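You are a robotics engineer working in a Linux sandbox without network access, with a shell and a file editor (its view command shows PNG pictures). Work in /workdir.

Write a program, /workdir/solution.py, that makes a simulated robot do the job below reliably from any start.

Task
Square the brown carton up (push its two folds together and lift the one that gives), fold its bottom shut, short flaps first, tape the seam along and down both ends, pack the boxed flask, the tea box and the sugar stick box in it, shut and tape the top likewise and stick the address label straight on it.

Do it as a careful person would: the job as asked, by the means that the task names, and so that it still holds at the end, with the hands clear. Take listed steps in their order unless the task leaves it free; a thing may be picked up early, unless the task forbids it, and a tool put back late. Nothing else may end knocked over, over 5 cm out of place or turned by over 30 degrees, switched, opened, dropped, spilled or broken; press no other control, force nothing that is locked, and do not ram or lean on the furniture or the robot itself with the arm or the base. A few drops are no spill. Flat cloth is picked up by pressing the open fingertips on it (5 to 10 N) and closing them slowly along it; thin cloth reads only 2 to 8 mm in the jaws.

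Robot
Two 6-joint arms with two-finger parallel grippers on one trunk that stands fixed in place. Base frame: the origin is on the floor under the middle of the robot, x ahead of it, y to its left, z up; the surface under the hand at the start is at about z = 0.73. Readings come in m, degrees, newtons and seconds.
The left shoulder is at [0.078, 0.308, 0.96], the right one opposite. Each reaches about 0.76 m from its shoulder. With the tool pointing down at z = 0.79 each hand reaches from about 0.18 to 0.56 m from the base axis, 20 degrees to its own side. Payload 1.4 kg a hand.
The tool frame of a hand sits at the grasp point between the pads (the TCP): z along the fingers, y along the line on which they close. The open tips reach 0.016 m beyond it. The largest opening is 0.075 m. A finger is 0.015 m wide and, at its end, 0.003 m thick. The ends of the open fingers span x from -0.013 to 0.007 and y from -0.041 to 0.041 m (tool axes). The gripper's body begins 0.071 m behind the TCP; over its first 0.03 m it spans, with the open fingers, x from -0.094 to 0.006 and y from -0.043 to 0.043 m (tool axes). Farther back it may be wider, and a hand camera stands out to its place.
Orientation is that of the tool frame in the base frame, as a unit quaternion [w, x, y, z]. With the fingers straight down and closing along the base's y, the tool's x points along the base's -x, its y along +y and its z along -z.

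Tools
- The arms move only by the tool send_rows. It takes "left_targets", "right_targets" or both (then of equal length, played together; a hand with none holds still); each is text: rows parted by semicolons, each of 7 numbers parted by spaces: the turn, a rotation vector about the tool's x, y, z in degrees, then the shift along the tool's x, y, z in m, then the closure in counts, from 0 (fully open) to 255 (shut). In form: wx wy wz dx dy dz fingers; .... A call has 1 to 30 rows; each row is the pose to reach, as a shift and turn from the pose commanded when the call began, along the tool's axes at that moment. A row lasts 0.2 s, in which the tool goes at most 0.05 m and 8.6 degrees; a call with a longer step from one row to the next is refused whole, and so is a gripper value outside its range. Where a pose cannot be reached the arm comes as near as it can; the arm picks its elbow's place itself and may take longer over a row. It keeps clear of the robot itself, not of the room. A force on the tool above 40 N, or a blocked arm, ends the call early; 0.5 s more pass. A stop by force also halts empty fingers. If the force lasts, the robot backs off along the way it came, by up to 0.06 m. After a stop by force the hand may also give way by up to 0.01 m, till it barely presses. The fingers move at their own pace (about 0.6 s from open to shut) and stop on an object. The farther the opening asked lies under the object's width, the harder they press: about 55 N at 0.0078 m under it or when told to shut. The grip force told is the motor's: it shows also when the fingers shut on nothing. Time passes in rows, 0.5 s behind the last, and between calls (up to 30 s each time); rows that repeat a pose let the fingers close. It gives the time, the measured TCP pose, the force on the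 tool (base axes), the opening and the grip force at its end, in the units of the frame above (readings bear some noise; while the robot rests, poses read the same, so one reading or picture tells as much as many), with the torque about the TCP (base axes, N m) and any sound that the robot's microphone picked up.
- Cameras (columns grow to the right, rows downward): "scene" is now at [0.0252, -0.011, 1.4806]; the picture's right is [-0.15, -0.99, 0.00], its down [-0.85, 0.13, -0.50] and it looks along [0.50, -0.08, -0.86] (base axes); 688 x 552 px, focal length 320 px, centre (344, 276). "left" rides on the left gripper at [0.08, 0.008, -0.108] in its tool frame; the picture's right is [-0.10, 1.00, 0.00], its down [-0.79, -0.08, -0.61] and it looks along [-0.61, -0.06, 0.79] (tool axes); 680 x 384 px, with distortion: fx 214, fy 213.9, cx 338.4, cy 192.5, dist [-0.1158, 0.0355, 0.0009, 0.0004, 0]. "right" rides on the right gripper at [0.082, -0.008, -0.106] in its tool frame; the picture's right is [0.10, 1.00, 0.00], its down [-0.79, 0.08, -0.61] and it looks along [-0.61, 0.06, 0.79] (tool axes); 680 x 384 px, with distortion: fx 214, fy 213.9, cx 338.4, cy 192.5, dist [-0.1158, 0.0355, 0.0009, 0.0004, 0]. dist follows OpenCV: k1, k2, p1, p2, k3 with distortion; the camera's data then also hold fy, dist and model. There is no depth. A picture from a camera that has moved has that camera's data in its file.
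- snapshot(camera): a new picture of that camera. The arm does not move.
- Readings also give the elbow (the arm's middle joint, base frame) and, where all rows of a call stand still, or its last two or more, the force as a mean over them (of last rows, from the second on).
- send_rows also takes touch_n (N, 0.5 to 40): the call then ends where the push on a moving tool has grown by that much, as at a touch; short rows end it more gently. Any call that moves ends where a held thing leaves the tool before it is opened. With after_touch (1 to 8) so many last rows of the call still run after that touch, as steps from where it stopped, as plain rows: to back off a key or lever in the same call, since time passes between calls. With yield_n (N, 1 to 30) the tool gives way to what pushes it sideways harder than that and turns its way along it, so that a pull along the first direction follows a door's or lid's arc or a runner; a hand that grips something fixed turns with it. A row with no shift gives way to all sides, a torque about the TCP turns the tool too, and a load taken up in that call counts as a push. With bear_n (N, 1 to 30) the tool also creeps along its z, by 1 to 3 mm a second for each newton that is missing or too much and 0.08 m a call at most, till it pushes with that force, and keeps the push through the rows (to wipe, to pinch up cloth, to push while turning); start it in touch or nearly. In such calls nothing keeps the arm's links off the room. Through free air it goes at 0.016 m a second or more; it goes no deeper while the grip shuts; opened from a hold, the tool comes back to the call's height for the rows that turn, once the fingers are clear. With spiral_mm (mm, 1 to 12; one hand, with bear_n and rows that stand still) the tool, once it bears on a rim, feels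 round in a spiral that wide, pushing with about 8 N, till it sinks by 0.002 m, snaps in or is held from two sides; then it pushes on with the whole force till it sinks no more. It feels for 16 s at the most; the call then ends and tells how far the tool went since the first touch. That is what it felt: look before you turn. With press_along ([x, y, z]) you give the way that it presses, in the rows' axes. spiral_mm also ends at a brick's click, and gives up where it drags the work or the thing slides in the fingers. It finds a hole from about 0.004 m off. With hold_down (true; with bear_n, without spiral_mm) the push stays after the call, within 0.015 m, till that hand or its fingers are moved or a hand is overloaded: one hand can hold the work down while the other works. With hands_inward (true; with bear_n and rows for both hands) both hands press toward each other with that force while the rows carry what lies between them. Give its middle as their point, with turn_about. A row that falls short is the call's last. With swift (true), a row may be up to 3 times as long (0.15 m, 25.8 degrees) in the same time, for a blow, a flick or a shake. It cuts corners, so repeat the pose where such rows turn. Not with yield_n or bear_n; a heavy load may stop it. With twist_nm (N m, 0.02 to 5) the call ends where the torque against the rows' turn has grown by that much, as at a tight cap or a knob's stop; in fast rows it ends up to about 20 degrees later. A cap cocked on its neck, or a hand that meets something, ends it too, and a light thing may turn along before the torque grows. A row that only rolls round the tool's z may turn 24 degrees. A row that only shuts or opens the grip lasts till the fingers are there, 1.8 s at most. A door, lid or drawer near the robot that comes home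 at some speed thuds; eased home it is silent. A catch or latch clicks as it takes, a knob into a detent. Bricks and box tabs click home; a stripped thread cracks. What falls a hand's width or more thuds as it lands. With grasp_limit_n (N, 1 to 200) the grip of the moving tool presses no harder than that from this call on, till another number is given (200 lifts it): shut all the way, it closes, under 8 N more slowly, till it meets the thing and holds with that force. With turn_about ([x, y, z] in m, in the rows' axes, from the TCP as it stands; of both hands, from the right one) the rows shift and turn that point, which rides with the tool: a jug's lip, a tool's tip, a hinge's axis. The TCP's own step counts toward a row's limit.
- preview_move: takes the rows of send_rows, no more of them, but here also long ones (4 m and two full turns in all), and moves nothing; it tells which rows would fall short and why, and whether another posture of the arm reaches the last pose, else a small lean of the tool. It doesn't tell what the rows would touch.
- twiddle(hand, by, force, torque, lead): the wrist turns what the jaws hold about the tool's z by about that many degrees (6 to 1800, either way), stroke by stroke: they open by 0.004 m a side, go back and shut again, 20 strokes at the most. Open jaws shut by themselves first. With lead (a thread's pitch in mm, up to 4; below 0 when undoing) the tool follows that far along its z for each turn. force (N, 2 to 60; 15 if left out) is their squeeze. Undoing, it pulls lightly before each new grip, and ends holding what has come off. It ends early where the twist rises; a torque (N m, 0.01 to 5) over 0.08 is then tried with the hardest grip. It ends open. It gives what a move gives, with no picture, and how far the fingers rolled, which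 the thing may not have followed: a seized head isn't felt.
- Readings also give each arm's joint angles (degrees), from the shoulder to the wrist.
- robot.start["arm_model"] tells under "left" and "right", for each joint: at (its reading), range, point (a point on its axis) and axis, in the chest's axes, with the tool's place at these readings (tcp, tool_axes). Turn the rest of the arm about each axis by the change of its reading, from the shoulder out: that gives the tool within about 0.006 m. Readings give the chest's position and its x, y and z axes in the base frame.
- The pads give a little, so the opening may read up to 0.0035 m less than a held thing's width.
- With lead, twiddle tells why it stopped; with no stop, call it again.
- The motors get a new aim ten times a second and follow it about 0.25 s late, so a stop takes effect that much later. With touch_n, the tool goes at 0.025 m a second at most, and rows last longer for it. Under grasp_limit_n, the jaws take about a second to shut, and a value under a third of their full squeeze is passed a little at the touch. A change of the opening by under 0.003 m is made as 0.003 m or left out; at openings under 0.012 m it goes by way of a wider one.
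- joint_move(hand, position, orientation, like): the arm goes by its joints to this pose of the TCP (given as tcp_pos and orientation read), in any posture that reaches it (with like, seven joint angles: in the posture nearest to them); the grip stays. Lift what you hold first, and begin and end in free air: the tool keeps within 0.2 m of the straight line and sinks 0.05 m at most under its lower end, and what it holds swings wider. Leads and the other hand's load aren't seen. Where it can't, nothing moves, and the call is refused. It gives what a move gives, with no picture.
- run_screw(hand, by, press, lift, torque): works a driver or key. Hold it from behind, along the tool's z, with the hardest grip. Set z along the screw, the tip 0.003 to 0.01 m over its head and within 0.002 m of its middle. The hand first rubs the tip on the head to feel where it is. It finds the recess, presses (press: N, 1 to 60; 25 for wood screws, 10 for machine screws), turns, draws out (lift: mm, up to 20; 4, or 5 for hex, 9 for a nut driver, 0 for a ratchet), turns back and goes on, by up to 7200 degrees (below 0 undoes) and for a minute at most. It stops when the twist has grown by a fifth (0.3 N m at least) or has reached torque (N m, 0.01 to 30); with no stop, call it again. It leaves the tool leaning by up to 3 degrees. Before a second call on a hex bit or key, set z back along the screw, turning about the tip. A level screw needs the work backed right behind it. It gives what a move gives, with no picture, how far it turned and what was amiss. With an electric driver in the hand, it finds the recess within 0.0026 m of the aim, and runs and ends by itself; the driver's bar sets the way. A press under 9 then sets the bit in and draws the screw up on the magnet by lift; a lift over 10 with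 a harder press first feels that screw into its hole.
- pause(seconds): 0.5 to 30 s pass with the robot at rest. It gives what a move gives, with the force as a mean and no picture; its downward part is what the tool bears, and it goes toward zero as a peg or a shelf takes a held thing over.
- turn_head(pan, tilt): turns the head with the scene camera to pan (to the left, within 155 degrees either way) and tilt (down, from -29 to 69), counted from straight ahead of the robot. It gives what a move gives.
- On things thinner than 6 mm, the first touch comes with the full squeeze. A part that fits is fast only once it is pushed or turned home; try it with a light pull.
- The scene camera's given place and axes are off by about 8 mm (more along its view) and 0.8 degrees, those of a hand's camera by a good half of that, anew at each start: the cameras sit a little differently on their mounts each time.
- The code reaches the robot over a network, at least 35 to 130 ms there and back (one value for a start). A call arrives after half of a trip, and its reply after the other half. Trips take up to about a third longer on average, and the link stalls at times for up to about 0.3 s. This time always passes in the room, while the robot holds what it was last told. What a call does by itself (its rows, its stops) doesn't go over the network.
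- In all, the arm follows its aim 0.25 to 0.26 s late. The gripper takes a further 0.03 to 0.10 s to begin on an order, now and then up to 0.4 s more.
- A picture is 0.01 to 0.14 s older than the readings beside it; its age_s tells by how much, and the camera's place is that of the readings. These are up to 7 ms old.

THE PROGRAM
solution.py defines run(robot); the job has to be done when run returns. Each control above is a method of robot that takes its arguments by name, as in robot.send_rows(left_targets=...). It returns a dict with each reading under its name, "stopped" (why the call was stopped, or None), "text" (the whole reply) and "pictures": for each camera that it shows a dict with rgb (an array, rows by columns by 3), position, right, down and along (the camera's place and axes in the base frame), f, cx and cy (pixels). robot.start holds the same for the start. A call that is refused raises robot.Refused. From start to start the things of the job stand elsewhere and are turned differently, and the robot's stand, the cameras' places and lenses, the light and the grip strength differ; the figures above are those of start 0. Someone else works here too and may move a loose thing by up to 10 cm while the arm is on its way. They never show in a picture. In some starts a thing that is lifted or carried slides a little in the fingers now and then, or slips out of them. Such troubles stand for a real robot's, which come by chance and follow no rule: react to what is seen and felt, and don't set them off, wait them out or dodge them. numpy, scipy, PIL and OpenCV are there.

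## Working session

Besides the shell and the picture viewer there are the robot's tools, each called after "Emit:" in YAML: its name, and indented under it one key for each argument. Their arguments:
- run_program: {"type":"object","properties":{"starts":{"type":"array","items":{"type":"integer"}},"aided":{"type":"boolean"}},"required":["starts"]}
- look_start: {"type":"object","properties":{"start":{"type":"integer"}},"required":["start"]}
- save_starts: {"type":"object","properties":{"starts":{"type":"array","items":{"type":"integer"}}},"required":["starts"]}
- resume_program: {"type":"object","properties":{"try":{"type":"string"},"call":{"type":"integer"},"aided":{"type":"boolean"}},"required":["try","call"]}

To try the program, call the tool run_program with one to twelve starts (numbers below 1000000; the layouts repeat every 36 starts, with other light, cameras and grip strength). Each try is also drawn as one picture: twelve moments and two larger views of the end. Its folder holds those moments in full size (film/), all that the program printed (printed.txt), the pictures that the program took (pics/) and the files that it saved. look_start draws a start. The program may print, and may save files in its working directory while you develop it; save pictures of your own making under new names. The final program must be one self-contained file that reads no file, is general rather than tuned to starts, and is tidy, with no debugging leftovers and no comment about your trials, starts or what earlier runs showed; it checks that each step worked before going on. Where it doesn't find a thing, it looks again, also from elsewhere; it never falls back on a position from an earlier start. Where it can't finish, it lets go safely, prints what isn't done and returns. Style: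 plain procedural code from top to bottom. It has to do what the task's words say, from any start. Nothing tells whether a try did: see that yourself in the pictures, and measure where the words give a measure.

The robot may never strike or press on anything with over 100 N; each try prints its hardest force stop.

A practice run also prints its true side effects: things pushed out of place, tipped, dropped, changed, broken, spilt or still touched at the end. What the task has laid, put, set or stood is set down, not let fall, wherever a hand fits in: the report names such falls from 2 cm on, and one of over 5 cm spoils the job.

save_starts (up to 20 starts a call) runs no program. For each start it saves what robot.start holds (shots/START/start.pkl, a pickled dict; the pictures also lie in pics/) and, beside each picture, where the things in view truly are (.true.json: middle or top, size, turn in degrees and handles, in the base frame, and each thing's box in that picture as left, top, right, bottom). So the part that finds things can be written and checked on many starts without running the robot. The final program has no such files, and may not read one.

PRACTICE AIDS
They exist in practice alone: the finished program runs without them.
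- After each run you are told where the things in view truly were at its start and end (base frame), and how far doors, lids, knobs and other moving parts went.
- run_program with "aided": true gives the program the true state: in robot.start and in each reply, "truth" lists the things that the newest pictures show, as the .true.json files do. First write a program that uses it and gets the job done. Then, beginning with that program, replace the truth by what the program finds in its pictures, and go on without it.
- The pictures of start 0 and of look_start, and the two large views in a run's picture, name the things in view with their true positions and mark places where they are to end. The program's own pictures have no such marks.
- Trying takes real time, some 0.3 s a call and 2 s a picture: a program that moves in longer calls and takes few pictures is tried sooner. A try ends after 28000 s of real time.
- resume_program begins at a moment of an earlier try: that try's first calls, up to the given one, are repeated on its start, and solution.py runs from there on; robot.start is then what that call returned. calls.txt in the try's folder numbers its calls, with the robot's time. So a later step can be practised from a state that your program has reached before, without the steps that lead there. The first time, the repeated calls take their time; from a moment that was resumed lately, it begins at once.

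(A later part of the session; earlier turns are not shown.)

```bash
cd /workdir; cat src/9_run.py; cat src/1_arm.py
```

```text
# ---------------------------------------------------------------- the job

STEPS = [("find the things", get_bearings, lambda: "bearings" in DONE),
         ("square the carton", square_carton, lambda: STATE["form"] != "flat" and (STATE["form"] != "lying" or STATE["shear"] > -22)),
         ("stand it bottom up", stand_bottom_up, lambda: STATE["form"] not in ("flat", "lying")),
         ("shut and tape the bottom", lambda: shut_and_tape("bottom"), lambda: "bottom taped" in DONE),
         ("lay it on its end", lay_on_end, lambda: STATE["form"] in ("on end", "upright")),
         ("stand it upright", stand_upright, lambda: STATE["form"] == "upright"),
         ("pack the flask", lambda: pack("flask"), lambda: "flask" in DONE),
         ("pack the tea", lambda: pack("tea"), lambda: "tea" in DONE),
         ("pack the sugar", lambda: pack("sugar"), lambda: "sugar" in DONE),
         ("shut and tape the top", lambda: shut_and_tape("top"), lambda: "top taped" in DONE),
         ("put the gun back", return_gun, lambda: "gun back" in DONE),
         ("stick the label on", stick_label, lambda: "label" in DONE)]
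ATTEMPTS = 6


def begin(robot):
    for record in (STATE, THINGS, PLAN, DONE):
        record.clear()
    STATE.update({"robot": robot, "last": robot.start, "table colour": {}, "mount": {camera: np.zeros(6) for camera in ("scene", *HANDS)},
                  "form": "flat", "folds": OPEN, "bent": np.zeros(4), "sealed": False, "strips": 0})
    THINGS.update(unseen=(on_table(0.6, -0.2), 0, (0.8, 1.4, 0.08)), leaflet=(on_table(0.7, -0.2), 0, (0.2, 0.8, 0.27)))
    for hand in HANDS:
        ARMS[hand] = {"offset": np.zeros(6), "shift": np.zeros(3), "trim": np.zeros(6), "held": [], "aim": read_pose(hand), "adrift": False}
        ARMS[hand].update(way=way(*read_pose(hand), WIDE), home=joints(hand))


def stand_back():
    """Frees both hands and takes them aside."""
    for action in (let_go, rest, let_go, rest):
        for hand in HANDS:
            try:
                if not at_rest(hand):
                    action(hand)
            except (Trouble, STATE["robot"].Refused) as trouble:
                print("Drawing the %s hand back: %s." % (hand, trouble))


def run(robot):
    begin(robot)
    attempts, upset = {name: 0 for name, _, _ in STEPS}, False
    while True:
        to_do = [(name, step) for name, step, done in STEPS if not done()]
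        if not to_do:
            print("The carton is packed, taped and labelled.")
            return
        name, step = to_do[0]
        if attempts[name] == ATTEMPTS:
            print("Not done: %s." % ", ".join(name for name, _ in to_do))
            return
        try:
            if upset and "bearings" in DONE:
                recognise_carton()
            else:
                step()
                attempts[name] += 1
            upset = False
        except (Trouble, robot.Refused) as trouble:
            print("Trying to %s: %s." % (name, trouble))
            attempts[name] += 1
            upset = True
            stand_back()
"""Sets up a flat carton, tapes its bottom, packs three boxes, tapes its top and labels it.

Lengths are in metres, angles in degrees, forces in newtons, all in the robot's base frame unless said otherwise.
"""
import re
from contextlib import suppress
from itertools import product

import cv2
import numpy as np
from scipy.ndimage import map_coordinates
from scipy.spatial.transform import Rotation

X, Y, Z = np.eye(3)
TABLE = 0.73
HANDS = ("left", "right")
SIDE = {"left": 1.0, "right": -1.0}
CHANCE = np.random.default_rng(0)

STATE = {}   # the robot, its last reply and what has been learnt about the cameras and the table
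ARMS = {}    # for each hand: its calibration, the way it was last sent to and what it holds
THINGS = {}  # for each thing on the table: the middle of its footprint, its yaw and its size
PLAN = {}    # for each stage of the job: the place on the table at which the arms can do it
DONE = set()


class Trouble(Exception):
    """A step did not work."""


def check(worked, complaint):
    if not worked:
        raise Trouble(complaint)


# ---------------------------------------------------------------- geometry

def cos(degrees):
    return np.cos(np.radians(degrees))


def sin(degrees):
    return np.sin(np.radians(degrees))


def heading(degrees):
    return np.array([cos(degrees), sin(degrees), 0.0])


def wrap(degrees, period=360):
    return (degrees + period / 2) % period - period / 2


def turn(axis, degrees):
    x, y, z = axis
    cross = np.array([[0, -z, y], [z, 0, -x], [-y, x, 0]])
    angle = np.radians(degrees)[..., None, None]
    return np.eye(3) + np.sin(angle) * cross + (1 - np.cos(angle)) * (cross @ cross)


def rotvec(axes):
    return Rotation.from_matrix(axes).as_rotvec(degrees=True)


def tool(yaw, pitch, roll=0.0):
    """Axes of a tool that points along `yaw`, `pitch` below the level, with its camera underneath."""
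    return turn(Z, yaw) @ turn(Y, pitch - 90) @ np.diag([-1.0, 1, -1]) @ turn(Z, roll)


def on_table(x, y):
    return np.array([x, y, TABLE])


def block(centre, size):
    return np.array([[x, y, z] for x in (-0.5, 0.5) for y in (-0.5, 0.5) for z in (-0.5, 0.5)]) * size + centre


def posed(parts, x, y, yaw):
    axes = turn(Z, yaw)
    return [on_table(x, y) + part @ axes.T for part in parts]


def blend(one, other, part):
    """The place, a middle and a yaw, part of the way from one to another."""
    return one[0] + (other[0] - one[0]) * part, one[1] + (other[1] - one[1]) * part


def apart(one, other):
    """How far two places differ, with a degree counted as two millimetres."""
    return np.hypot(np.linalg.norm((one[0] - other[0])[:2]), 0.002 * wrap(one[1] - other[1], 180))


def gap(one, other):
    """The gap between the footprints of two things; negative where they overlap."""
    sides = [turn(Z, yaw)[:2, :2] for _, yaw, _ in (one, other)]
    normals = np.hstack(sides).T
    extent = sum(np.abs(normals @ axes) @ np.asarray(thing[2][:2]) / 2 for axes, thing in zip(sides, (one, other)))
    return (np.abs(normals @ (one[0] - other[0])[:2]) - extent).max()


# ---------------------------------------------------------------- the arms

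LIMITS = np.array([[-148, 173], [-88, 118], [2, 175], [-88, 88], [2, 178], [-118, 118]], float)
SAFE_LIMITS = LIMITS + [[0, 0], [0, 0], [18, 0], [0, 0], [0, 0], [0, 0]]
STIFFNESS = np.array([80.0, 80, 80, 10, 10, 10])
FELL_SHORT = " hand out of reach, approached as far as the arm can"
TIP = np.array([0, 0, 0.016])
WIDE = 0.075
HAND_BALLS = np.array([[-0.003, 0, 0.006, 0.011], [-0.01, 0, -0.018, 0.02], [-0.02, 0, -0.042, 0.03], [-0.058, 0, -0.052, 0.028],
                       [-0.015, 0.025, -0.08, 0.026], [-0.015, -0.025, -0.08, 0.026], [-0.072, 0.025, -0.08, 0.026],
                       [-0.072, -0.025, -0.08, 0.026], [-0.044, 0, -0.12, 0.038], [-0.044, 0, -0.165, 0.04],
                       [0.08, 0, -0.108, 0.022], [0.035, 0, -0.11, 0.015]])
TRUNK = [(on_table(0.04, 0), 0, (0.24, 0.86, 0.14)), (on_table(0, 0), 0, (0.14, 0.14, 0.8)),
         (on_table(0.06, 0.3), 0, (0.1, 0.1, 0.28)), (on_table(0.06, -0.3), 0, (0.1, 0.1, 0.28))]


def root(hand):
    return np.array([0.06, 0.3 * SIDE[hand], 0.96]) + ARMS[hand]["shift"]


def forward(hand, q):
    """Shoulder, elbow, wrist, wrist centre and TCP at these joint angles, and the tool's axes."""
    s, q = -SIDE[hand], np.transpose(q)
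    r1 = turn(Z, s * q[0])
    r2 = r1 @ turn(Y, q[1])
    r3 = r2 @ turn(Y, q[2] - 90)
    r4 = r3 @ turn(Y, q[3] - 90)
    r6 = r4 @ turn(X, -s * (q[4] - 90)) @ turn(Z, -s * q[5])
    links = [r1 @ [0.02, 0, 0], r2 @ [0, 0, 0.264], r3 @ [0.245, 0, 0.06], r4 @ [0, 0, -0.074], r6 @ [-0.044, 0, -0.1663]]
    return root(hand) + np.cumsum(links, axis=0), r6 @ np.diag([-1.0, 1, -1])


def inverse(hand, p, R):
    """Joint angles for this pose, and how many degrees (or millimetres of stretch) are left to the arm's limits."""
    s = -SIDE[hand]
    wrist = p - R @ [0.044, 0, 0.1663] - root(hand)
    yaw = np.degrees(np.arctan2(wrist[1], wrist[0]))
    local = turn(Z, -yaw) @ R @ np.diag([-1.0, 1, -1])
    pitch = wrap(np.degrees(np.arctan2(local[2, 2], -local[0, 2])) - 90) + 90
    side = np.degrees(np.arcsin(np.clip(-local[1, 2], -1, 1)))
    a = np.hypot(wrist[0], wrist[1]) - 0.02 - 0.074 * cos(pitch)
    b = wrist[2] + 0.074 * sin(pitch)
    upper, lower = 0.264, np.hypot(0.245, 0.06)
    d = min(np.hypot(a, b), 0.997 * (upper + lower))
    q2 = 90 - np.degrees(np.arctan2(b, a) + np.arccos(np.clip((upper ** 2 + d ** 2 - lower ** 2) / (2 * upper * d), -1, 1)))
    q3 = np.degrees(np.arccos(np.clip((d ** 2 - upper ** 2 - lower ** 2) / (2 * upper * lower), -1, 1)) + np.arctan2(0.06, 0.245))
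    roll = (turn(Y, pitch - 90) @ turn(X, side)).T @ local
    q = np.array([s * yaw, q2, q3, pitch - q2 - q3 + 90, 90 - s * side, -s * np.degrees(np.arctan2(roll[1, 0], roll[0, 0]))])
    return q, min(spare(hand, q), (upper + lower - np.hypot(a, b)) * 1000)


def spare(hand, q):
    read = q - ARMS[hand]["offset"]
    return min((read - LIMITS[:, 0]).min(), (LIMITS[:, 1] - read).min())


def wind_up(hand, q, wrench):
    """How far the soft joints give while the hand exerts this force and torque. An arm that gives much more counts as blocked."""
    if not wrench.any():
        return np.zeros(6)
    points, R = forward(hand, q)
    s = -SIDE[hand]
    across = turn(Z, s * q[0]) @ Y
    ahead = turn(Z, s * q[0]) @ turn(Y, q[1] + q[2] + q[3] - 180) @ X
    axes = np.array([s * Z, across, across, across, -s * ahead, s * R[:, 2]])
    levers = points[4] - np.vstack([root(hand), points[[0, 1, 2, 3, 3]]])
    give = np.degrees((np.cross(axes, levers) @ wrench[:3] + axes @ wrench[3:]) / STIFFNESS)
    return give * 18.5 / max(np.linalg.norm(give @ axes), 18.5)


def way(p, R, width=None, push=(0, 0, 0), at=None, twist=(0, 0, 0)):
    """A true pose of the TCP, the opening, and what the hand exerts there: `push` at the point `at`, and `twist`."""
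    p, push = np.array(p, float), np.array(push, float)
    return p, R, width, np.r_[push, twist + np.cross(np.zeros(3) if at is None else at - p, push)]


def read_pose(hand):
    w, x, y, z = STATE["last"][hand + "_orientation"]
    return np.array(STATE["last"][hand + "_tcp_pos"]), Rotation.from_quat([x, y, z, w]).as_matrix()


def joints(hand):
    p, R = read_pose(hand)
    return inverse(hand, p + ARMS[hand]["shift"], R)[0] + ARMS[hand]["offset"]


def pose(hand):
    points, R = forward(hand, joints(hand))
    return points[4], R


def point_of(hand, spot):
    p, R = pose(hand)
    return p + R @ spot


def lag(hand):
    """How far the TCP is from where it was sent."""
    return pose(hand)[0] - ARMS[hand]["way"][0]


def skew(hand):
    """By how much the tool is turned from where it was sent."""
    return np.linalg.norm(rotvec(pose(hand)[1] @ ARMS[hand]["way"][1].T))


def opening(hand):
    return STATE["last"][hand + "_opening"]


def command(hand, p, R, wrench):
    """The pose to send so that the soft arm truly stands at (p, R) while it exerts the wrench."""
    q, margin = inverse(hand, p, R)
    check(margin > -25, "the %s arm doesn't reach" % hand)
    points, axes = forward(hand, np.clip(q - ARMS[hand]["offset"] + ARMS[hand]["trim"] + wind_up(hand, q, wrench), *SAFE_LIMITS.T))
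    return points[4] - ARMS[hand]["shift"], axes


def trim(*hands):
    """From now on, aims further by what the joints lag behind."""
    for hand in hands:
        behind = inverse(hand, *ARMS[hand]["way"][:2])[0] - joints(hand)
        ARMS[hand]["trim"] = np.clip(ARMS[hand]["trim"] + behind, -3, 3)


def untrim(*hands):
    for hand in hands:
        ARMS[hand]["trim"] = np.zeros(6)


def rows_for(paths, speed, spin):
    """Rows that take the hands along their paths: the number of the way that each leads to, and each hand's aim."""
    rows, aims = [], {hand: ARMS[hand]["aim"] for hand in paths}
    for k, ways in enumerate(zip(*paths.values())):
        legs = {}
        for hand, (p, R, _, wrench) in zip(paths, ways):
            (p0, R0), (p1, R1) = aims[hand], command(hand, p, R, wrench)
            legs[hand], aims[hand] = (p0, R0, p1 - p0, rotvec(R0.T @ R1)), (p1, R1)
        seconds = max(max(np.linalg.norm(shift) / speed, np.linalg.norm(swing) / spin) for _, _, shift, swing in legs.values())
        count = max(1, int(np.ceil(seconds / 0.2 - 1e-6)))
        for part in np.arange(1, count + 1) / count:
            rows.append((k, {hand: (p0 + shift * part, R0 @ Rotation.from_rotvec(swing * part, degrees=True).as_matrix())
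                             for hand, (p0, R0, shift, swing) in legs.items()}))
    return rows


def follow(paths, speed=0.2, spin=40.0, **options):
    """Plays equally long lists of ways for the given hands, together. A way that falls short is left for the next one."""
    paths = {hand: [(p, R, ARMS[hand]["way"][2] if width is None else width, wrench) for p, R, width, wrench in path] for hand, path in paths.items()}
    rows = rows_for(paths, speed, spin)
    while rows:
        count = int(np.ceil(len(rows) / np.ceil(len(rows) / 30)))
        chunk, rows, texts = rows[:count], rows[count:], {}
        for hand, path in paths.items():
            p0, R0 = ARMS[hand]["aim"]
            texts[hand + "_targets"] = "; ".join("%.3f %.3f %.3f %.5f %.5f %.5f %d" % (
                *rotvec(R0.T @ aims[hand][1]), *(R0.T @ (aims[hand][0] - p0)), round(255 * (1 - path[k][2] / WIDE))) for k, aims in chunk)
        STATE["last"] = STATE["robot"].send_rows(**texts, **options)
        short = {hand: re.match(r"row (\d+)", STATE["last"].get(hand + FELL_SHORT, "")) for hand in paths}
        k, aims = chunk[min([int(found[1]) for found in short.values() if found] + [count]) - 1]
        for hand, path in paths.items():
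            ARMS[hand].update(way=path[k], aim=aims[hand])
        if STATE["last"]["stopped"]:
            resume_after_stop(paths)
            raise Trouble(STATE["last"]["stopped"])
        if any(short.values()):
            for hand in paths:
                if short[hand]:
                    ARMS[hand].update(aim=command(hand, *pose(hand), paths[hand][k][3]), adrift=True)
                paths[hand] = paths[hand][k + 1:]
            rows = rows_for(paths, speed, spin)


def settle(hand):
    """After a stop or a short row the hand's aim is known only roughly. A joint move, in free air, sets it anew."""
    p, R = ARMS[hand]["aim"]
    if ARMS[hand]["adrift"]:
        with suppress(STATE["robot"].Refused):
            STATE["last"] = STATE["robot"].joint_move(hand=hand, position=p.tolist(), like=list(STATE["last"][hand + "_joint angles"]),
                                                      orientation=np.roll(Rotation.from_matrix(R).as_quat(), 1).tolist())
            ARMS[hand]["adrift"] = False


def resume_after_stop(moving):
    """A stop leaves both hands limp where they stand."""
    for hand in HANDS:
        ARMS[hand].update(aim=read_pose(hand), adrift=True)
        if "(%s hand): the held thing left" % hand in STATE["last"]["stopped"]:
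            ARMS[hand]["held"] = []
        if hand in moving:
            ARMS[hand]["way"] = way(*pose(hand), ARMS[hand]["way"][2])
            untrim(hand)


def move(hand, *path, **options):
    follow({hand: path}, **options)


def both(*makers, **options):
    follow({hand: [make(hand) for make in makers] for hand in HANDS}, **options)


def body(hand, q, width, held):
    """Middles and radii of balls that cover the forearm, the hand and what it holds."""
    (_, elbow, wrist, centre, tcp), R = forward(hand, q)
    ahead = np.cross(centre - wrist, turn(Z, -SIDE[hand] * np.transpose(q)[0]) @ Y)
    spread = np.array([0, width / 2, 0, 0])
    balls = np.vstack([HAND_BALLS[:3] + spread, HAND_BALLS[:3] - spread, HAND_BALLS[3:], *held])
    arm = [np.linspace(elbow, wrist, 6, axis=-2), np.linspace(centre, centre + 0.6 * ahead, 2, axis=-2)]
    middles = np.concatenate(arm + [tcp[..., None, :] + balls[:, :3] @ np.swapaxes(R, -1, -2)], axis=-2)
    return middles, np.r_[np.full(8, 0.042), balls[:, 3]]


def present_body(hand):
    return body(hand, joints(hand), opening(hand), ARMS[hand]["held"])


def room(middles, radii, things):
    """How far balls keep from the trunk and from the things. A fourth figure in a size tells how far the front leans back."""
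    gaps = []
    for centre, yaw, size in TRUNK + list(things):
        local = (middles - centre) @ turn(Z, yaw)
        d = np.abs(local) - np.multiply(size[:3], (0.5, 0.5, 1))
        gaps.append(np.linalg.norm(np.maximum(d, 0), axis=-1) + np.minimum(d.max(-1), 0))
        if len(size) > 3:
            gaps[-1] = np.maximum(gaps[-1], (local + size[0] / 2 * X) @ (sin(size[3]) * Z - cos(size[3]) * X))
    return (np.min(gaps, axis=0) - radii).min(-1)


def obstacles(*but):
    return [thing for name, thing in THINGS.items() if name not in but]


def route(hand, start, end):
    """Joint angles to pass so that the arm keeps clear of the table, the things and the other arm, with its wrist ahead of its shoulder."""
    others, sizes = present_body("left" if hand == "right" else "right")
    things, ends = obstacles(), np.array([start, end])

    def clearance(q):
        middles, radii = body(hand, q, ARMS[hand]["way"][2], ARMS[hand]["held"])
        between = (np.linalg.norm(middles[..., None, :] - others, axis=-1) - sizes).min(-1) - 0.01
        ahead = ((middles[..., 6, :] - root(hand)) * (turn(Z, -SIDE[hand] * q[:, 0]) @ X)).sum(-1) - 0.06
        return np.min([room(middles, radii, things), (np.minimum(between, middles[..., 2] - TABLE) - radii).min(-1), ahead], axis=0)

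    tight = clearance(ends)

    def free(a, b):
        q = np.linspace(a, b, int(np.abs(b - a).max() / 2.5) + 2)
        need = np.minimum((tight + 0.001 * np.abs(q[:, None] - ends).max(-1)).min(-1), 0.03) - 0.003
        return (clearance(q) >= need).all()

    trees = [[[start]], [[end]]]
    for k in range(2000):
        ours, theirs = trees[k % 2], trees[1 - k % 2]
        target = np.clip(ends[k % 2] + CHANCE.normal(size=6) * CHANCE.uniform(10, 50), LIMITS[:, 0] + [8, 8, 25, 8, 8, 8], LIMITS[:, 1] - 8)
        path = min(ours, key=lambda branch: np.linalg.norm(branch[-1] - target))
        if k > 0:
            step = path[-1] + (target - path[-1]) * min(1, 30 / np.linalg.norm(target - path[-1]))
            if not free(path[-1], step):
                continue
            path = path + [step]
            ours.append(path)
        other = min(theirs, key=lambda branch: np.linalg.norm(branch[-1] - path[-1]))
        if free(path[-1], other[-1]):
            path = other + path[::-1] if k % 2 else path + other[::-1]
            short = []
            while len(path) > 1:
                path = path[next(i for i in range(len(path) - 1, 0, -1) if i == 1 or free(path[0], path[i])):]
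                short.append(path[0])
            return short
    raise Trouble("the %s arm finds no free way" % hand)


def travel(hand, goal):
    """Takes a hand through free air to a way."""
    p, R, width, wrench = ARMS[hand]["way"]
    if goal[2] is not None:
        width = goal[2]
        ARMS[hand]["way"] = p, R, width, wrench
    q = [inverse(hand, p, R)[0]]
    for via in route(hand, q[0], inverse(hand, *goal[:2])[0]):
        q += list(np.linspace(q[-1], via, int(np.abs(via - q[-1]).max() * 2) + 2)[1:])
    points, axes = forward(hand, np.array(q))
    steps = np.maximum(np.linalg.norm(np.diff(points[4], axis=0), axis=1) / 0.036,
                       np.linalg.norm(rotvec(np.swapaxes(axes[:-1], 1, 2) @ axes[1:]), axis=1) / 7.2)
    rows = np.flatnonzero(np.diff(np.floor(np.cumsum(steps)))) + 1
    untrim(hand)
    settle(hand)
    move(hand, *[(points[4][i], axes[i], width, wrench) for i in rows], goal, speed=0.23, spin=42)
    check(np.linalg.norm(lag(hand)) < 0.04, "the %s hand doesn't get there" % hand)
    settle(hand)


def resting(hand):
    """A way aside, out of the scene camera's view of the table."""
    return way([0.2, 0.56 * SIDE[hand], 1.02], tool(45 * SIDE[hand], 70), WIDE)


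def at_rest(hand):
    return np.linalg.norm(pose(hand)[0] - resting(hand)[0]) < 0.03


def rest(*hands):
    for hand in hands:
        if not at_rest(hand):
            check(not ARMS[hand]["held"], "the %s hand isn't free" % hand)
            travel(hand, resting(hand))


def arms_apart(left, right):
    """How far the arms keep from each other in the postures that they are sent to for these ways."""
    bodies = []
    for hand, (p, R, width, wrench) in zip(HANDS, (left, right)):
        q = inverse(hand, p, R)[0]
        bodies.append(body(hand, q + wind_up(hand, q, wrench), width, ()))
    (middles, radii), (others, sizes) = bodies
    return (np.linalg.norm(middles[:, None] - others, axis=-1) - radii[:, None] - sizes).min()


def ease(hand, ways, things, held=()):
    """How well ways suit the arm's reach and the room between the things: 1 is ample, below 0 they don't fit."""
    worst = 1.0
    for p, R, width, wrench in ways:
        q, margin = inverse(hand, p, R)
        if margin < -10:
            return margin / 10
        middles, radii = body(hand, q, width, held)
        camera = (p + R @ HAND_BALLS[10, :3])[2] - HAND_BALLS[10, 3] - TABLE
        worst = min(worst, margin / 10, spare(hand, q + wind_up(hand, q, wrench)) / 10, min(room(middles, radii, things), camera) / 0.02)
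    return worst
```

```bash
cd /workdir; cat src/5_close.py
```

```text
# ---------------------------------------------------------------- folding the flaps

# A `box` is the middle of the standing carton's rim and its yaw. Places on it are counted along the seam toward the hand's
# own end, across it toward the far wall, and up from the rim.
LAST = 72


def at_box(hand, box, place, toe, lean, spin=0, width=0.0, spot=(0.003, 0, 0.016), push=(0, 0, 0), twist=0.0):
    """The hand's `spot` at a place on the box; the tool points down, toed toward the middle and leant toward the far wall."""
    centre, yaw = box
    axes = np.column_stack([SIDE[hand] * heading(yaw + 90), heading(yaw), Z])
    R = turn(Z, yaw) @ turn(Y, -lean) @ turn(X, -SIDE[hand] * toe) @ tool(spin, 90)
    point = centre + axes @ place
    return way(point - R @ spot, R, width, axes @ push, point, -twist * heading(yaw + 90))


def on_short_flap(hand, box, up, width, pull=0.0):
    return at_box(hand, box, (0.1218, -0.01, up), 0, 35, 0, width, push=(pull, 0, 0))


def behind_short_flap(hand, box, angle, radius, push=0.0, off=0.004):
    """The inner finger on the outside of a short flap that is folded by `angle`."""
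    place = (0.1218 + off * cos(angle) - radius * sin(angle), -0.01, radius * cos(angle) + off * sin(angle) - 0.0045)
    return at_box(hand, box, place, 0, 35, 0, WIDE, (0.003, -SIDE[hand] * 0.0395, 0.016), (-push * cos(angle), 0, -push * sin(angle)))


def on_long_flap(box, side, angle, width=0.0, down=4.0, twist=0.45, out=0.0, rise=0.0):
    """The left hand pinching the end of the far (1) or near (-1) long flap, which is folded by `angle`."""
    place = (0.09 + out, side * (0.085 - 0.062 * sin(angle) + 0.002 * cos(angle)), 0.062 * cos(angle) + 0.002 * sin(angle) + rise)
    return at_box("left", box, place, 68 if side > 0 else 62, side * angle, -90, width, push=(0, 0, -down), twist=side * twist)


def edge_on(box, place, toe, lean, down=0.0, back=0.0):
    """The right hand with the long edge of its shut fingers underneath, along the seam."""
    return at_box("right", box, place, toe, lean, -90, spot=(-0.013, 0, 0.016), push=(0, -back, -down))


def on_far_flap(box, up, down=0.0):
    return edge_on(box, (0.01, 0.022, up), 32, np.interp(up, (0.02, 0.1), (0, 12)), down, 0.2 * down)


def across(box, up, down=0.0, along=-0.02):
    """The right hand's long edge across the seam."""
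    R, seam = tool(box[1], 46), box[0] + (0.004 + up) * Z + along * heading(box[1] + 90)
    return way(seam + 0.035 * heading(box[1]) - R @ [-0.013, 0, 0.016], R, 0.0, -down * Z, seam)


def astride(box, up, down=0.0, out=0.0):
    """The left hand with a fingertip on each long flap. It pushes a little along the seam, too, which spares its wrist."""
    return at_box("left", box, (0.095 + out, 0, up), 45, 0, -90, 0.044, (0.007, 0, 0.016), (-down / 6, 0, -down))


def pinching_ease(box, things):
    return min(ease(hand, [on_short_flap(hand, box, 0.125, 0.06), on_short_flap(hand, box, 0.055, 0, 3)], things) for hand in HANDS)


def folding_ease(box, things):
    short = [[on_short_flap(hand, box, 0.125, 0.06), behind_short_flap(hand, box, 0, 0.11, 0, 0.02), behind_short_flap(hand, box, 115, 0.054, 7)] for hand in HANDS]
    left = [on_long_flap(box, 1, 0, 0.06, 0, 0, 0.06, 0.03), on_long_flap(box, 1, LAST), on_long_flap(box, -1, LAST)]
    right = [edge_on(box, (-0.058, -0.02, 0.12), 38, 15), edge_on(box, (-0.058, -0.036, -0.016), 38, 3, 5), on_far_flap(box, 0.006, 8)]
    return min(ease("left", short[0] + left, things), ease("right", short[1] + right, things))


def bend(flaps, angle):
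    """Notes how far flaps, by their numbers, have been folded at the most."""
    STATE["bent"][flaps] = np.maximum(STATE["bent"][flaps], angle)


def square_by_short_flaps(box, goal):
    """Pulls the carton square between both hands and sets it in place."""
    def pinch(box, *stage):
        return lambda hand: on_short_flap(hand, box, *stage)

    for hand in HANDS:
        travel(hand, pinch(box, 0.125, 0.06)(hand))
    confirm_carton()
    both(pinch(box, 0.11, 0.06), pinch(box, 0.055, 0.06), speed=0.08)
    both(pinch(box, 0.055, 0), grasp_limit_n=15)
    check(all(opening(hand) > 0.0015 for hand in HANDS), "a short flap isn't in the jaws")
    both(*[pinch(blend(box, goal, part), 0.057, 0, 3) for part in (0.25, 0.5, 0.75, 1)], speed=0.07, spin=25)
    note_carton(STATE["form"], goal)
    both(pinch(goal, 0.057, 0), pinch(goal, 0.057, 0.04), pinch(goal, 0.057, 0.04), pinch(goal, 0.105, 0.04), speed=0.08)


def fold_short_flaps():
    """Folds the short flaps past level, so that they stay mostly down."""
    form, box = STATE["form"], find_carton()

    def fold(*stage):
        return lambda hand: behind_short_flap(hand, box, *stage)

    if not STATE["bent"].any():
        if pinching_ease(box, obstacles("carton")) < -1:
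            box = tow(PLAN["shut " + form])
        square_by_short_flaps(box, on_rim(form, PLAN["shut " + form]))
        box = on_rim(form, PLAN["shut " + form])
    else:
        for hand in HANDS:
            travel(hand, fold(0, 0.115, 0, 0.02)(hand))
    both(fold(0, 0.115, 0, 0.02), fold(0, 0.072, 0, 0.02), speed=0.1)
    bend([0, 2], 90)
    both(*[fold(angle, 0.068, 3) for angle in (0, 15, 30)], fold(45, 0.068, 3.5), fold(60, 0.063, 4), fold(75, 0.056, 5), fold(90, 0.052, 5), speed=0.06)
    both(fold(125 if form == "bottom up" else 115, 0.054, 7), speed=0.05)
    check(all(lag(hand)[2] < 0.025 for hand in HANDS), "a short flap doesn't go down")
    bend([0, 2], 118)
    both(fold(90, 0.052, 2), fold(60, 0.06), fold(18, 0.13), speed=0.08)
    note_carton(form, box, sprung_back())


def pinch_long_flap(box, side, angle, out=0.0):
    move("left", on_long_flap(box, side, angle, 0.06, 0, 0, 0.05, 0.01), on_long_flap(box, side, angle, 0.06, 0, 0, out), speed=0.08)
    move("left", on_long_flap(box, side, angle, 0, 0, 0, out), grasp_limit_n=50)
    check(opening("left") > 0.0012, "a long flap isn't in the jaws")


def steer(box, goal, *hold):
    """Slides and turns the carton by its pinched near flap."""
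    move("left", *[on_long_flap(blend(box, goal, part), -1, *hold) for part in np.linspace(0.1, 1, 10)], speed=0.06, spin=20)


def steer_back():
    """Takes a half-shut carton back to where its flaps are folded, if it stands elsewhere."""
    form, box, near = STATE["form"], find_carton(), sprung_back()[1]
    goal = on_rim(form, PLAN["shut " + form])
    if apart(box, goal) > 0.04:
        travel("left", on_long_flap(box, -1, near, 0.06, 0, 0, 0.06, 0.03))
        pinch_long_flap(box, -1, near, -0.005)
        steer(box, goal, near, 0, 1, 0, -0.005)
        note_carton(form, goal, sprung_back())
        move("left", *[on_long_flap(goal, -1, near, 0.03, 0, 0, out) for out in (0, 0, 0.06)], speed=0.08)
        rest("left")


def roll_long_flap(box, side, angles, out=0.0):
    move("left", *[on_long_flap(box, side, angle, 0, 2 if side < 0 and angle < 50 else 4, out=out) for angle in angles], speed=0.05, spin=20)
    bend([2 + side], angles[-1] - skew("left"))
    check(skew("left") < 15, "a long flap doesn't go down")


def fold_long_flaps():
    """Rolls the far flap over the short ones while the right hand holds these down, then the near one. The left hand keeps hold of that."""
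    form, box, (_, near, _, far) = STATE["form"], find_carton(), sprung_back()
    travel("left", on_long_flap(box, 1, far, 0.06, 0, 0, 0.06, 0.03))
    travel("right", edge_on(box, (-0.058, -0.02, 0.12), 38, 15) if near < 15 else edge_on(box, (0.01, -0.02, 0.12), 34, 12))
    confirm_carton()
    if near < 15:
        move("right", edge_on(box, (-0.05, -0.03, 0.08), 42, 6), edge_on(box, (-0.05, -0.036, 0.06), 46, 3), speed=0.08, grasp_limit_n=200)
        trim("right")
        move("right", edge_on(box, (-0.066, -0.036, 0.045), 48, 3), edge_on(box, (-0.066, -0.036, 0.01), 40, 3, 3),
             edge_on(box, (-0.058, -0.036, -0.016), 38, 3, 5), speed=0.05)
        check(lag("right")[2] < 0.015, "the short flaps don't go down")
    pinch_long_flap(box, 1, far)
    roll_long_flap(box, 1, np.linspace(far, 52, 5)[1:])
    untrim("right")
    if near < 15:
        move("right", edge_on(box, (-0.04, -0.036, 0.06), 38, 6), edge_on(box, (0.01, -0.02, 0.11), 34, 12), speed=0.08)
    roll_long_flap(box, 1, (55, 64, LAST))
    move("right", on_far_flap(box, 0.1), on_far_flap(box, 0.04), speed=0.1)
    follow({"right": [on_far_flap(box, 0.022), on_far_flap(box, 0.016, 7)],
            "left": [on_long_flap(box, 1, LAST), on_long_flap(box, 1, LAST, 0, 1, 0.1)]}, speed=0.05)
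    move("left", *[on_long_flap(box, 1, LAST, 0.014, 0, 0, out) for out in (0, 0, 0.06)], speed=0.08)
    move("right", on_far_flap(box, 0.006, 8), speed=0.05)
    bend([3], 90)
    box = find_carton((90, near, 90, 86))
    move("left", on_long_flap(box, 1, 0, 0.06, 0, 0, 0.06, 0.02), on_long_flap(box, -1, near, 0.06, 0, 0, 0.06, 0.01), speed=0.1)
    pinch_long_flap(box, -1, near, -0.005)
    roll_long_flap(box, -1, np.linspace(near, LAST, 7)[1:], -0.005)
    move("right", on_far_flap(box, 0.03, 2), edge_on(box, (0.1, 0, 0.13), 20, 25), speed=0.08)
    note_carton(form, box, (90, LAST, 90, 84))
    return box


def hold_shut(box):
    """Turns the carton by its near flap to where it is taped, and changes the left hand's hold to one on top of both flaps."""
    form = STATE["form"]
    goal = on_rim(form, PLAN["tape " + form])
    held = blend(box, goal, 1.07 if form == "upright" else 1)
    steer(box, held, LAST + 5, 0, 2)
    note_carton(form, goal, (90, LAST, 90, 84))
    box = find_carton()
    travel("right", across(box, 0.09))
    move("right", across(box, 0.03), speed=0.08, grasp_limit_n=200)
    trim("right")
    follow({"right": [across(box, 0.02), across(box, 0.016, 8)],
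            "left": [on_long_flap(held, -1, LAST), on_long_flap(held, -1, LAST, 0, 1, 0.1)]}, speed=0.06)
    move("left", *[on_long_flap(held, -1, LAST, 0.014, 0, 0, 0, 0.005)] * 2, on_long_flap(held, -1, LAST, 0.014, 0, 0, 0.045, 0.02), speed=0.08)
    move("right", across(box, 0, 13), speed=0.06)
    box = find_carton((90, 75, 90, 90))
    move("left", astride(box, 0.05, 0, 0.06), astride(box, 0.04), astride(box, 0.012), speed=0.1)
    follow({"left": [astride(box, 0.004), astride(box, 0.004, 15)], "right": [across(box, 0, 13), across(box, 0)]}, speed=0.05)
    bend([1], 90)
    untrim("right")
    move("right", across(box, 0.06), speed=0.1)
    rest("right")
    check(lag("left")[2] < 0.01, "the long flaps don't lie flat")
    return find_carton(SHUT)


# ---------------------------------------------------------------- taping

ROLLER = np.array([0.1415, -0.0505, 0.029])
WALL = 0.1355


def rolling(box, along, up, tilt, ahead=0.0, down=0.0, aside=0.0, grasp=FOR_TAPING):
    """The gun upright with its roller over the seam, nose down but for `tilt`, pushing ahead along the seam and down."""
    centre, yaw = box
    forward_way = heading(yaw + 90)
    nose = -cos(tilt) * Z - sin(tilt) * forward_way
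    axes = np.column_stack([nose, np.cross(-heading(yaw), nose), -heading(yaw)])
    roller = centre + along * forward_way + aside * heading(yaw) + (0.004 + up) * Z
    return holding(grasp, roller - axes @ ROLLER, axes, push=ahead * forward_way - down * Z, at=ROLLER)


def roller_on(box):
    """Where the roller is along the seam, beside it and over the shut flaps."""
    _, spot, grip = ARMS["right"]["grasp"]
    across, along, up = (point_of("right", (ROLLER - spot) @ grip) - box[0]) @ turn(Z, box[1])
    return along, across, up - 0.004


def steadying(box, up, down=0.0):
    """The left hand on the taped far flap, clear of the gun."""
    R, tip = tool(box[1] - 142, 43), box[0] + turn(Z, box[1]) @ [0.058, -0.008, 0.004 + up]
    return way(tip - R @ [-0.013, 0, 0.016], R, 0.0, -down * Z, tip)


def beside(box):
    return at_box("left", box, (0.1, 0.15, 0.06), 45, 0, -90)


def taping_ease(box, things):
    gun = [rolling(box, *stage) for stage in ((-0.17, -0.04, 0), (-WALL, -0.06, 0, 6), (0.02, 0.012, 20, 1, 6), (WALL, -0.06, 45, -6),
                                              (WALL, -0.06, 25, -6), (0.14, 0.01, 45), (0.16, 0.04, 15))]
    left = [on_long_flap(box, -1, LAST + 5), on_long_flap(box, -1, LAST, 0.014, 0, 0, 0.045, 0.02), astride(box, 0.05, 0, 0.06),
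            astride(box, 0.004, 15), beside(box), steadying(box, 0.05), steadying(box, 0, 15)]
    between = min(arms_apart(steadying(box, 0, 15), rolling(box, *stage)) for stage in ((0.1, 0.012, 42, 1, 6), (0.14, 0.01, 45, 1, 5)))
    return min(ease("right", gun, things, cover(FOR_TAPING)), ease("right", [across(box, 0.09), across(box, 0, 13)], things),
               ease("left", left, things), (between - 0.035) / 0.03)


def roll(box, *stages, speed=0.05):
    """Takes the roller through stages and steers it back toward the seam. Tells whether tape was heard to unwind."""
    move("right", *[rolling(box, *stage, aside=STATE["aside"], grasp=ARMS["right"]["grasp"]) for stage in stages], speed=speed)
    STATE["aside"] = np.clip(STATE["aside"] - 0.6 * roller_on(box)[1], -0.015, 0.015)
    return "rip" in str(STATE["last"].get("heard"))


def note_slip():
    """Sees how the gun has slid and turned in the fingers, and allows for that from now on."""
    view, (p, R) = look(), pose("right")
    drawn = np.linalg.norm((view["colour"] - STATE["drawings"])[..., :2], axis=-1) < 0.12
    parts, evidence = shape("gun", dict(view, hidden=drawn | view["hidden"] & (view["colour"][..., 2] < -0.8)))[:2]

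    def grasp(slip):
        return "gun", HANDLE + [slip[0], 0, slip[1]], turn(Y, slip[2]) @ FOR_TAPING[2]

    def model(slip):
        _, spot, grip = grasp(slip)
        return [p + (part - spot) @ grip @ R.T for part in parts]

    slip, match = locate(view, model, evidence, [np.zeros(3)], (0.002, 0.008, 5))
    if match > 0.5:
        ARMS["right"]["grasp"] = grasp(slip)
        check(abs(slip[2]) < 14, "the gun has slid too far in the fingers")


def start_strip(box):
    """Takes the gun and rolls it up the first end wall, while the left hand keeps the flaps shut. Returns where the roller met that wall."""
    for _ in range(4):
        try:
            pick_up("right", FOR_TAPING, THINGS["gun"][1])
            travel("right", rolling(box, -0.17, -0.04, 0))
            note_slip()
            move("right", rolling(box, -0.155, -0.06, 0, grasp=ARMS["right"]["grasp"]), speed=0.06)
            trim("right")
            STATE["aside"] = 0.0
            heard = [roll(box, (-WALL, -0.06, 0), (-WALL, -0.06, 0, 6), speed=0.04)]
            wall = roller_on(box)[0]
            heard.append(roll(box, (wall, -0.025, 2, 6, -1.5), speed=0.04))
            if any(heard):
                return wall
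            roll(box, (-WALL, -0.04, 0), (-0.17, -0.04, 0))
            raise Trouble("the tape doesn't take hold")
        except Trouble as trouble:
            print("Starting the strip: %s." % trouble)
            move("left", astride(box, 0.004, 15))
            let_go("right")
            rest("right")
            ready_gun()
    raise Trouble("the strip can't be started")


def mount_edge(box, wall):
    """Pushes the roller up the first wall till it slips over the edge, and sets it on the flaps."""
    for up in np.arange(-0.005, 0.04, 0.005):
        roll(box, (wall, up, 5, 5, -1.5), speed=0.04)
        if roller_on(box)[0] > wall + 0.014:
            break
    along, _, up = roller_on(box)
    along = max(along - 0.004, wall + 0.024)
    roll(box, (along, up, 8, 1, 1), (along, 0.012, 8, 0.5, 7), speed=0.06)
    return along


def run_strip(box, wall):
    """Rolls the strip on along the seam and down the other end wall, and cuts it."""
    along = mount_edge(box, wall)
    while along > wall - 0.01 and roller_on(box)[0] > wall + 0.02:
        along -= 0.006
        roll(box, (along, 0.012, 8, 0, 6))
    if roller_on(box)[2] < -0.005:
        roll(box, (wall, -0.025, 5), (wall, -0.025, 5, 5))
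        mount_edge(box, wall)
    roll(box, (-0.06, 0.012, 8, 1, 6))
    roll(box, (-0.02, 0.012, 10, 1, 7))
    check(roller_on(box)[2] > -0.012, "the roller isn't on the seam")
    move("left", astride(box, 0.004), astride(box, 0.04, 0, 0.02), beside(box), speed=0.1)
    lead = 0.0
    for along, tilt in ((0.02, 20), (0.06, 32), (0.1, 42)):
        roll(box, (along - lead, 0.012, tilt, 1, 6), speed=0.06)
        lead += roller_on(box)[0] - along
    move("left", steadying(box, 0.05), steadying(box, 0.01), speed=0.1)
    move("left", steadying(box, 0, 15), speed=0.08)
    end_strip(box, along - lead)
    untrim("right")
    move("left", steadying(box, 0), steadying(box, 0.04), beside(box), speed=0.1)


def end_strip(box, start):
    """Drops the roller over the last edge, rolls it up that wall nearly to the edge and down again, and cuts the tape."""
    for highest in (-0.019, -0.028):
        for along in np.arange(start + 0.01, 0.18, 0.01):
            if roller_on(box)[2] > -0.008:
                roll(box, (along, 0.01, 45, 1, 5))
        roll(box, (0.14, -0.04, 45), (WALL, -0.04, 45, -6))
        wall, _, height = roller_on(box)
        for up in np.arange(-0.034, 0, 0.006):
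            if roller_on(box)[2] < highest:
                roll(box, (WALL, up, 45, -6), speed=0.04)
        if roller_on(box)[0] > wall - 0.005 and roller_on(box)[2] < -0.005:
            break
    low = np.clip(-0.1 - height, -0.075, -0.055)
    roll(box, (WALL, low, 45, -6, 1), speed=0.04)
    roll(box, (WALL, low, 25, -6), speed=0.04)
    roll(box, (0.145, -0.055, 27), (0.16, -0.03, 25), speed=0.06)
    roll(box, (0.16, 0.04, 15), speed=0.06)


def bare_length(view, box, path):
    """How much of a path over the carton, given along the seam and up from the rim at every 2 mm, shows bare card."""
    points = box[0] + np.array([along * heading(box[1] + 90) + up * Z for along, up in path])
    red = np.array([map_coordinates(view["colour"][..., 0], project(view, points + aside * heading(box[1])).T[::-1], order=1)
                    for aside in (-0.01, 0, 0.01, -0.045, 0.045)])
    return 0.002 * ((red.min(0) > 0.75 * BROWN[0]) & (red[:3].mean(0) < red[3:].mean(0) + 0.055)).sum()


def before_first_wall(box):
    """A way from which the right hand's camera sees the end wall that faces away from the robot."""
    ways = [way(box[0] + turn(Z, box[1]) @ place, tool(box[1] + swing, pitch, roll), WIDE) for place, swing, pitch, roll in (
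        ((0, -0.2, 0.04), 0, 20, 0), ((0, -0.2, 0.08), -15, 35, -45), ((-0.05, -0.23, 0.04), -15, 20, 0), ((-0.1, -0.2, 0.08), -15, 20, -45))]
    return max(ways, key=lambda option: ease("right", [option], obstacles()))


def missing_tape():
    """How much of the seam and of the end walls' upper part is seen without tape."""
    box, down = find_carton(SHUT), np.arange(0, -0.04, -0.002)
    missing = bare_length(look(), box, [(along, 0.004) for along in np.arange(-0.135, 0.1235, 0.002)] + [(0.1235, up) for up in down])
    travel("right", before_first_wall(box))
    missing += bare_length(look("right"), box, [(-0.1235, up) for up in down])
    rest("right")
    return missing


def ready_gun():
    """Lays the gun so that it can be taken with the hand's camera toward its nose."""
    survey("gun")
    for _ in range(3):
        if not STATE["gun flat"] or grasp_ease("right", FOR_TAPING, THINGS["gun"], obstacles("gun")) < 0.3 or apart(THINGS["gun"], PLAN["gun"]) > 0.08:
            shift_gun(PLAN["gun"])


def hold_sealed():
    """Sets the left hand on flaps that a strip with gaps already holds."""
    form = STATE["form"]
    box = slide_to(PLAN["tape " + form])
    travel("left", astride(box, 0.04))
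    move("left", astride(box, 0.004), astride(box, 0.004, 15), speed=0.06)
    return find_carton(SHUT)


def well_taped():
    return missing_tape() < (0.009 if STATE["strips"] < 4 else 0.025)


def shut_and_tape(end):
    prepare("gun")
    if not STATE["sealed"] or not well_taped():
        ready_gun()
        if STATE["bent"].max() < 100:
            fold_short_flaps()
        elif not STATE["sealed"]:
            steer_back()
        box = hold_sealed() if STATE["sealed"] else hold_shut(fold_long_flaps())
        wall = start_strip(box)
        STATE["strips"] += 1
        run_strip(box, wall)
        put_down("right", PLAN["gun"])
        rest(*HANDS)
        check(well_taped(), "the tape has a gap")
    DONE.add(end + " taped")
    if end == "bottom":
        STATE.update(bent=np.zeros(4), sealed=False, strips=0)


def return_gun():
    survey("gun")
    shift_gun(PLAN["gun back"])
    (centre, yaw, _), place = THINGS["gun"], STATE["gun place"]
    check(STATE["gun flat"] and np.linalg.norm(centre - place[0]) < 0.042 and abs(wrap(yaw - place[1])) < 25, "the gun isn't back in its place")
    DONE.add("gun back")
```

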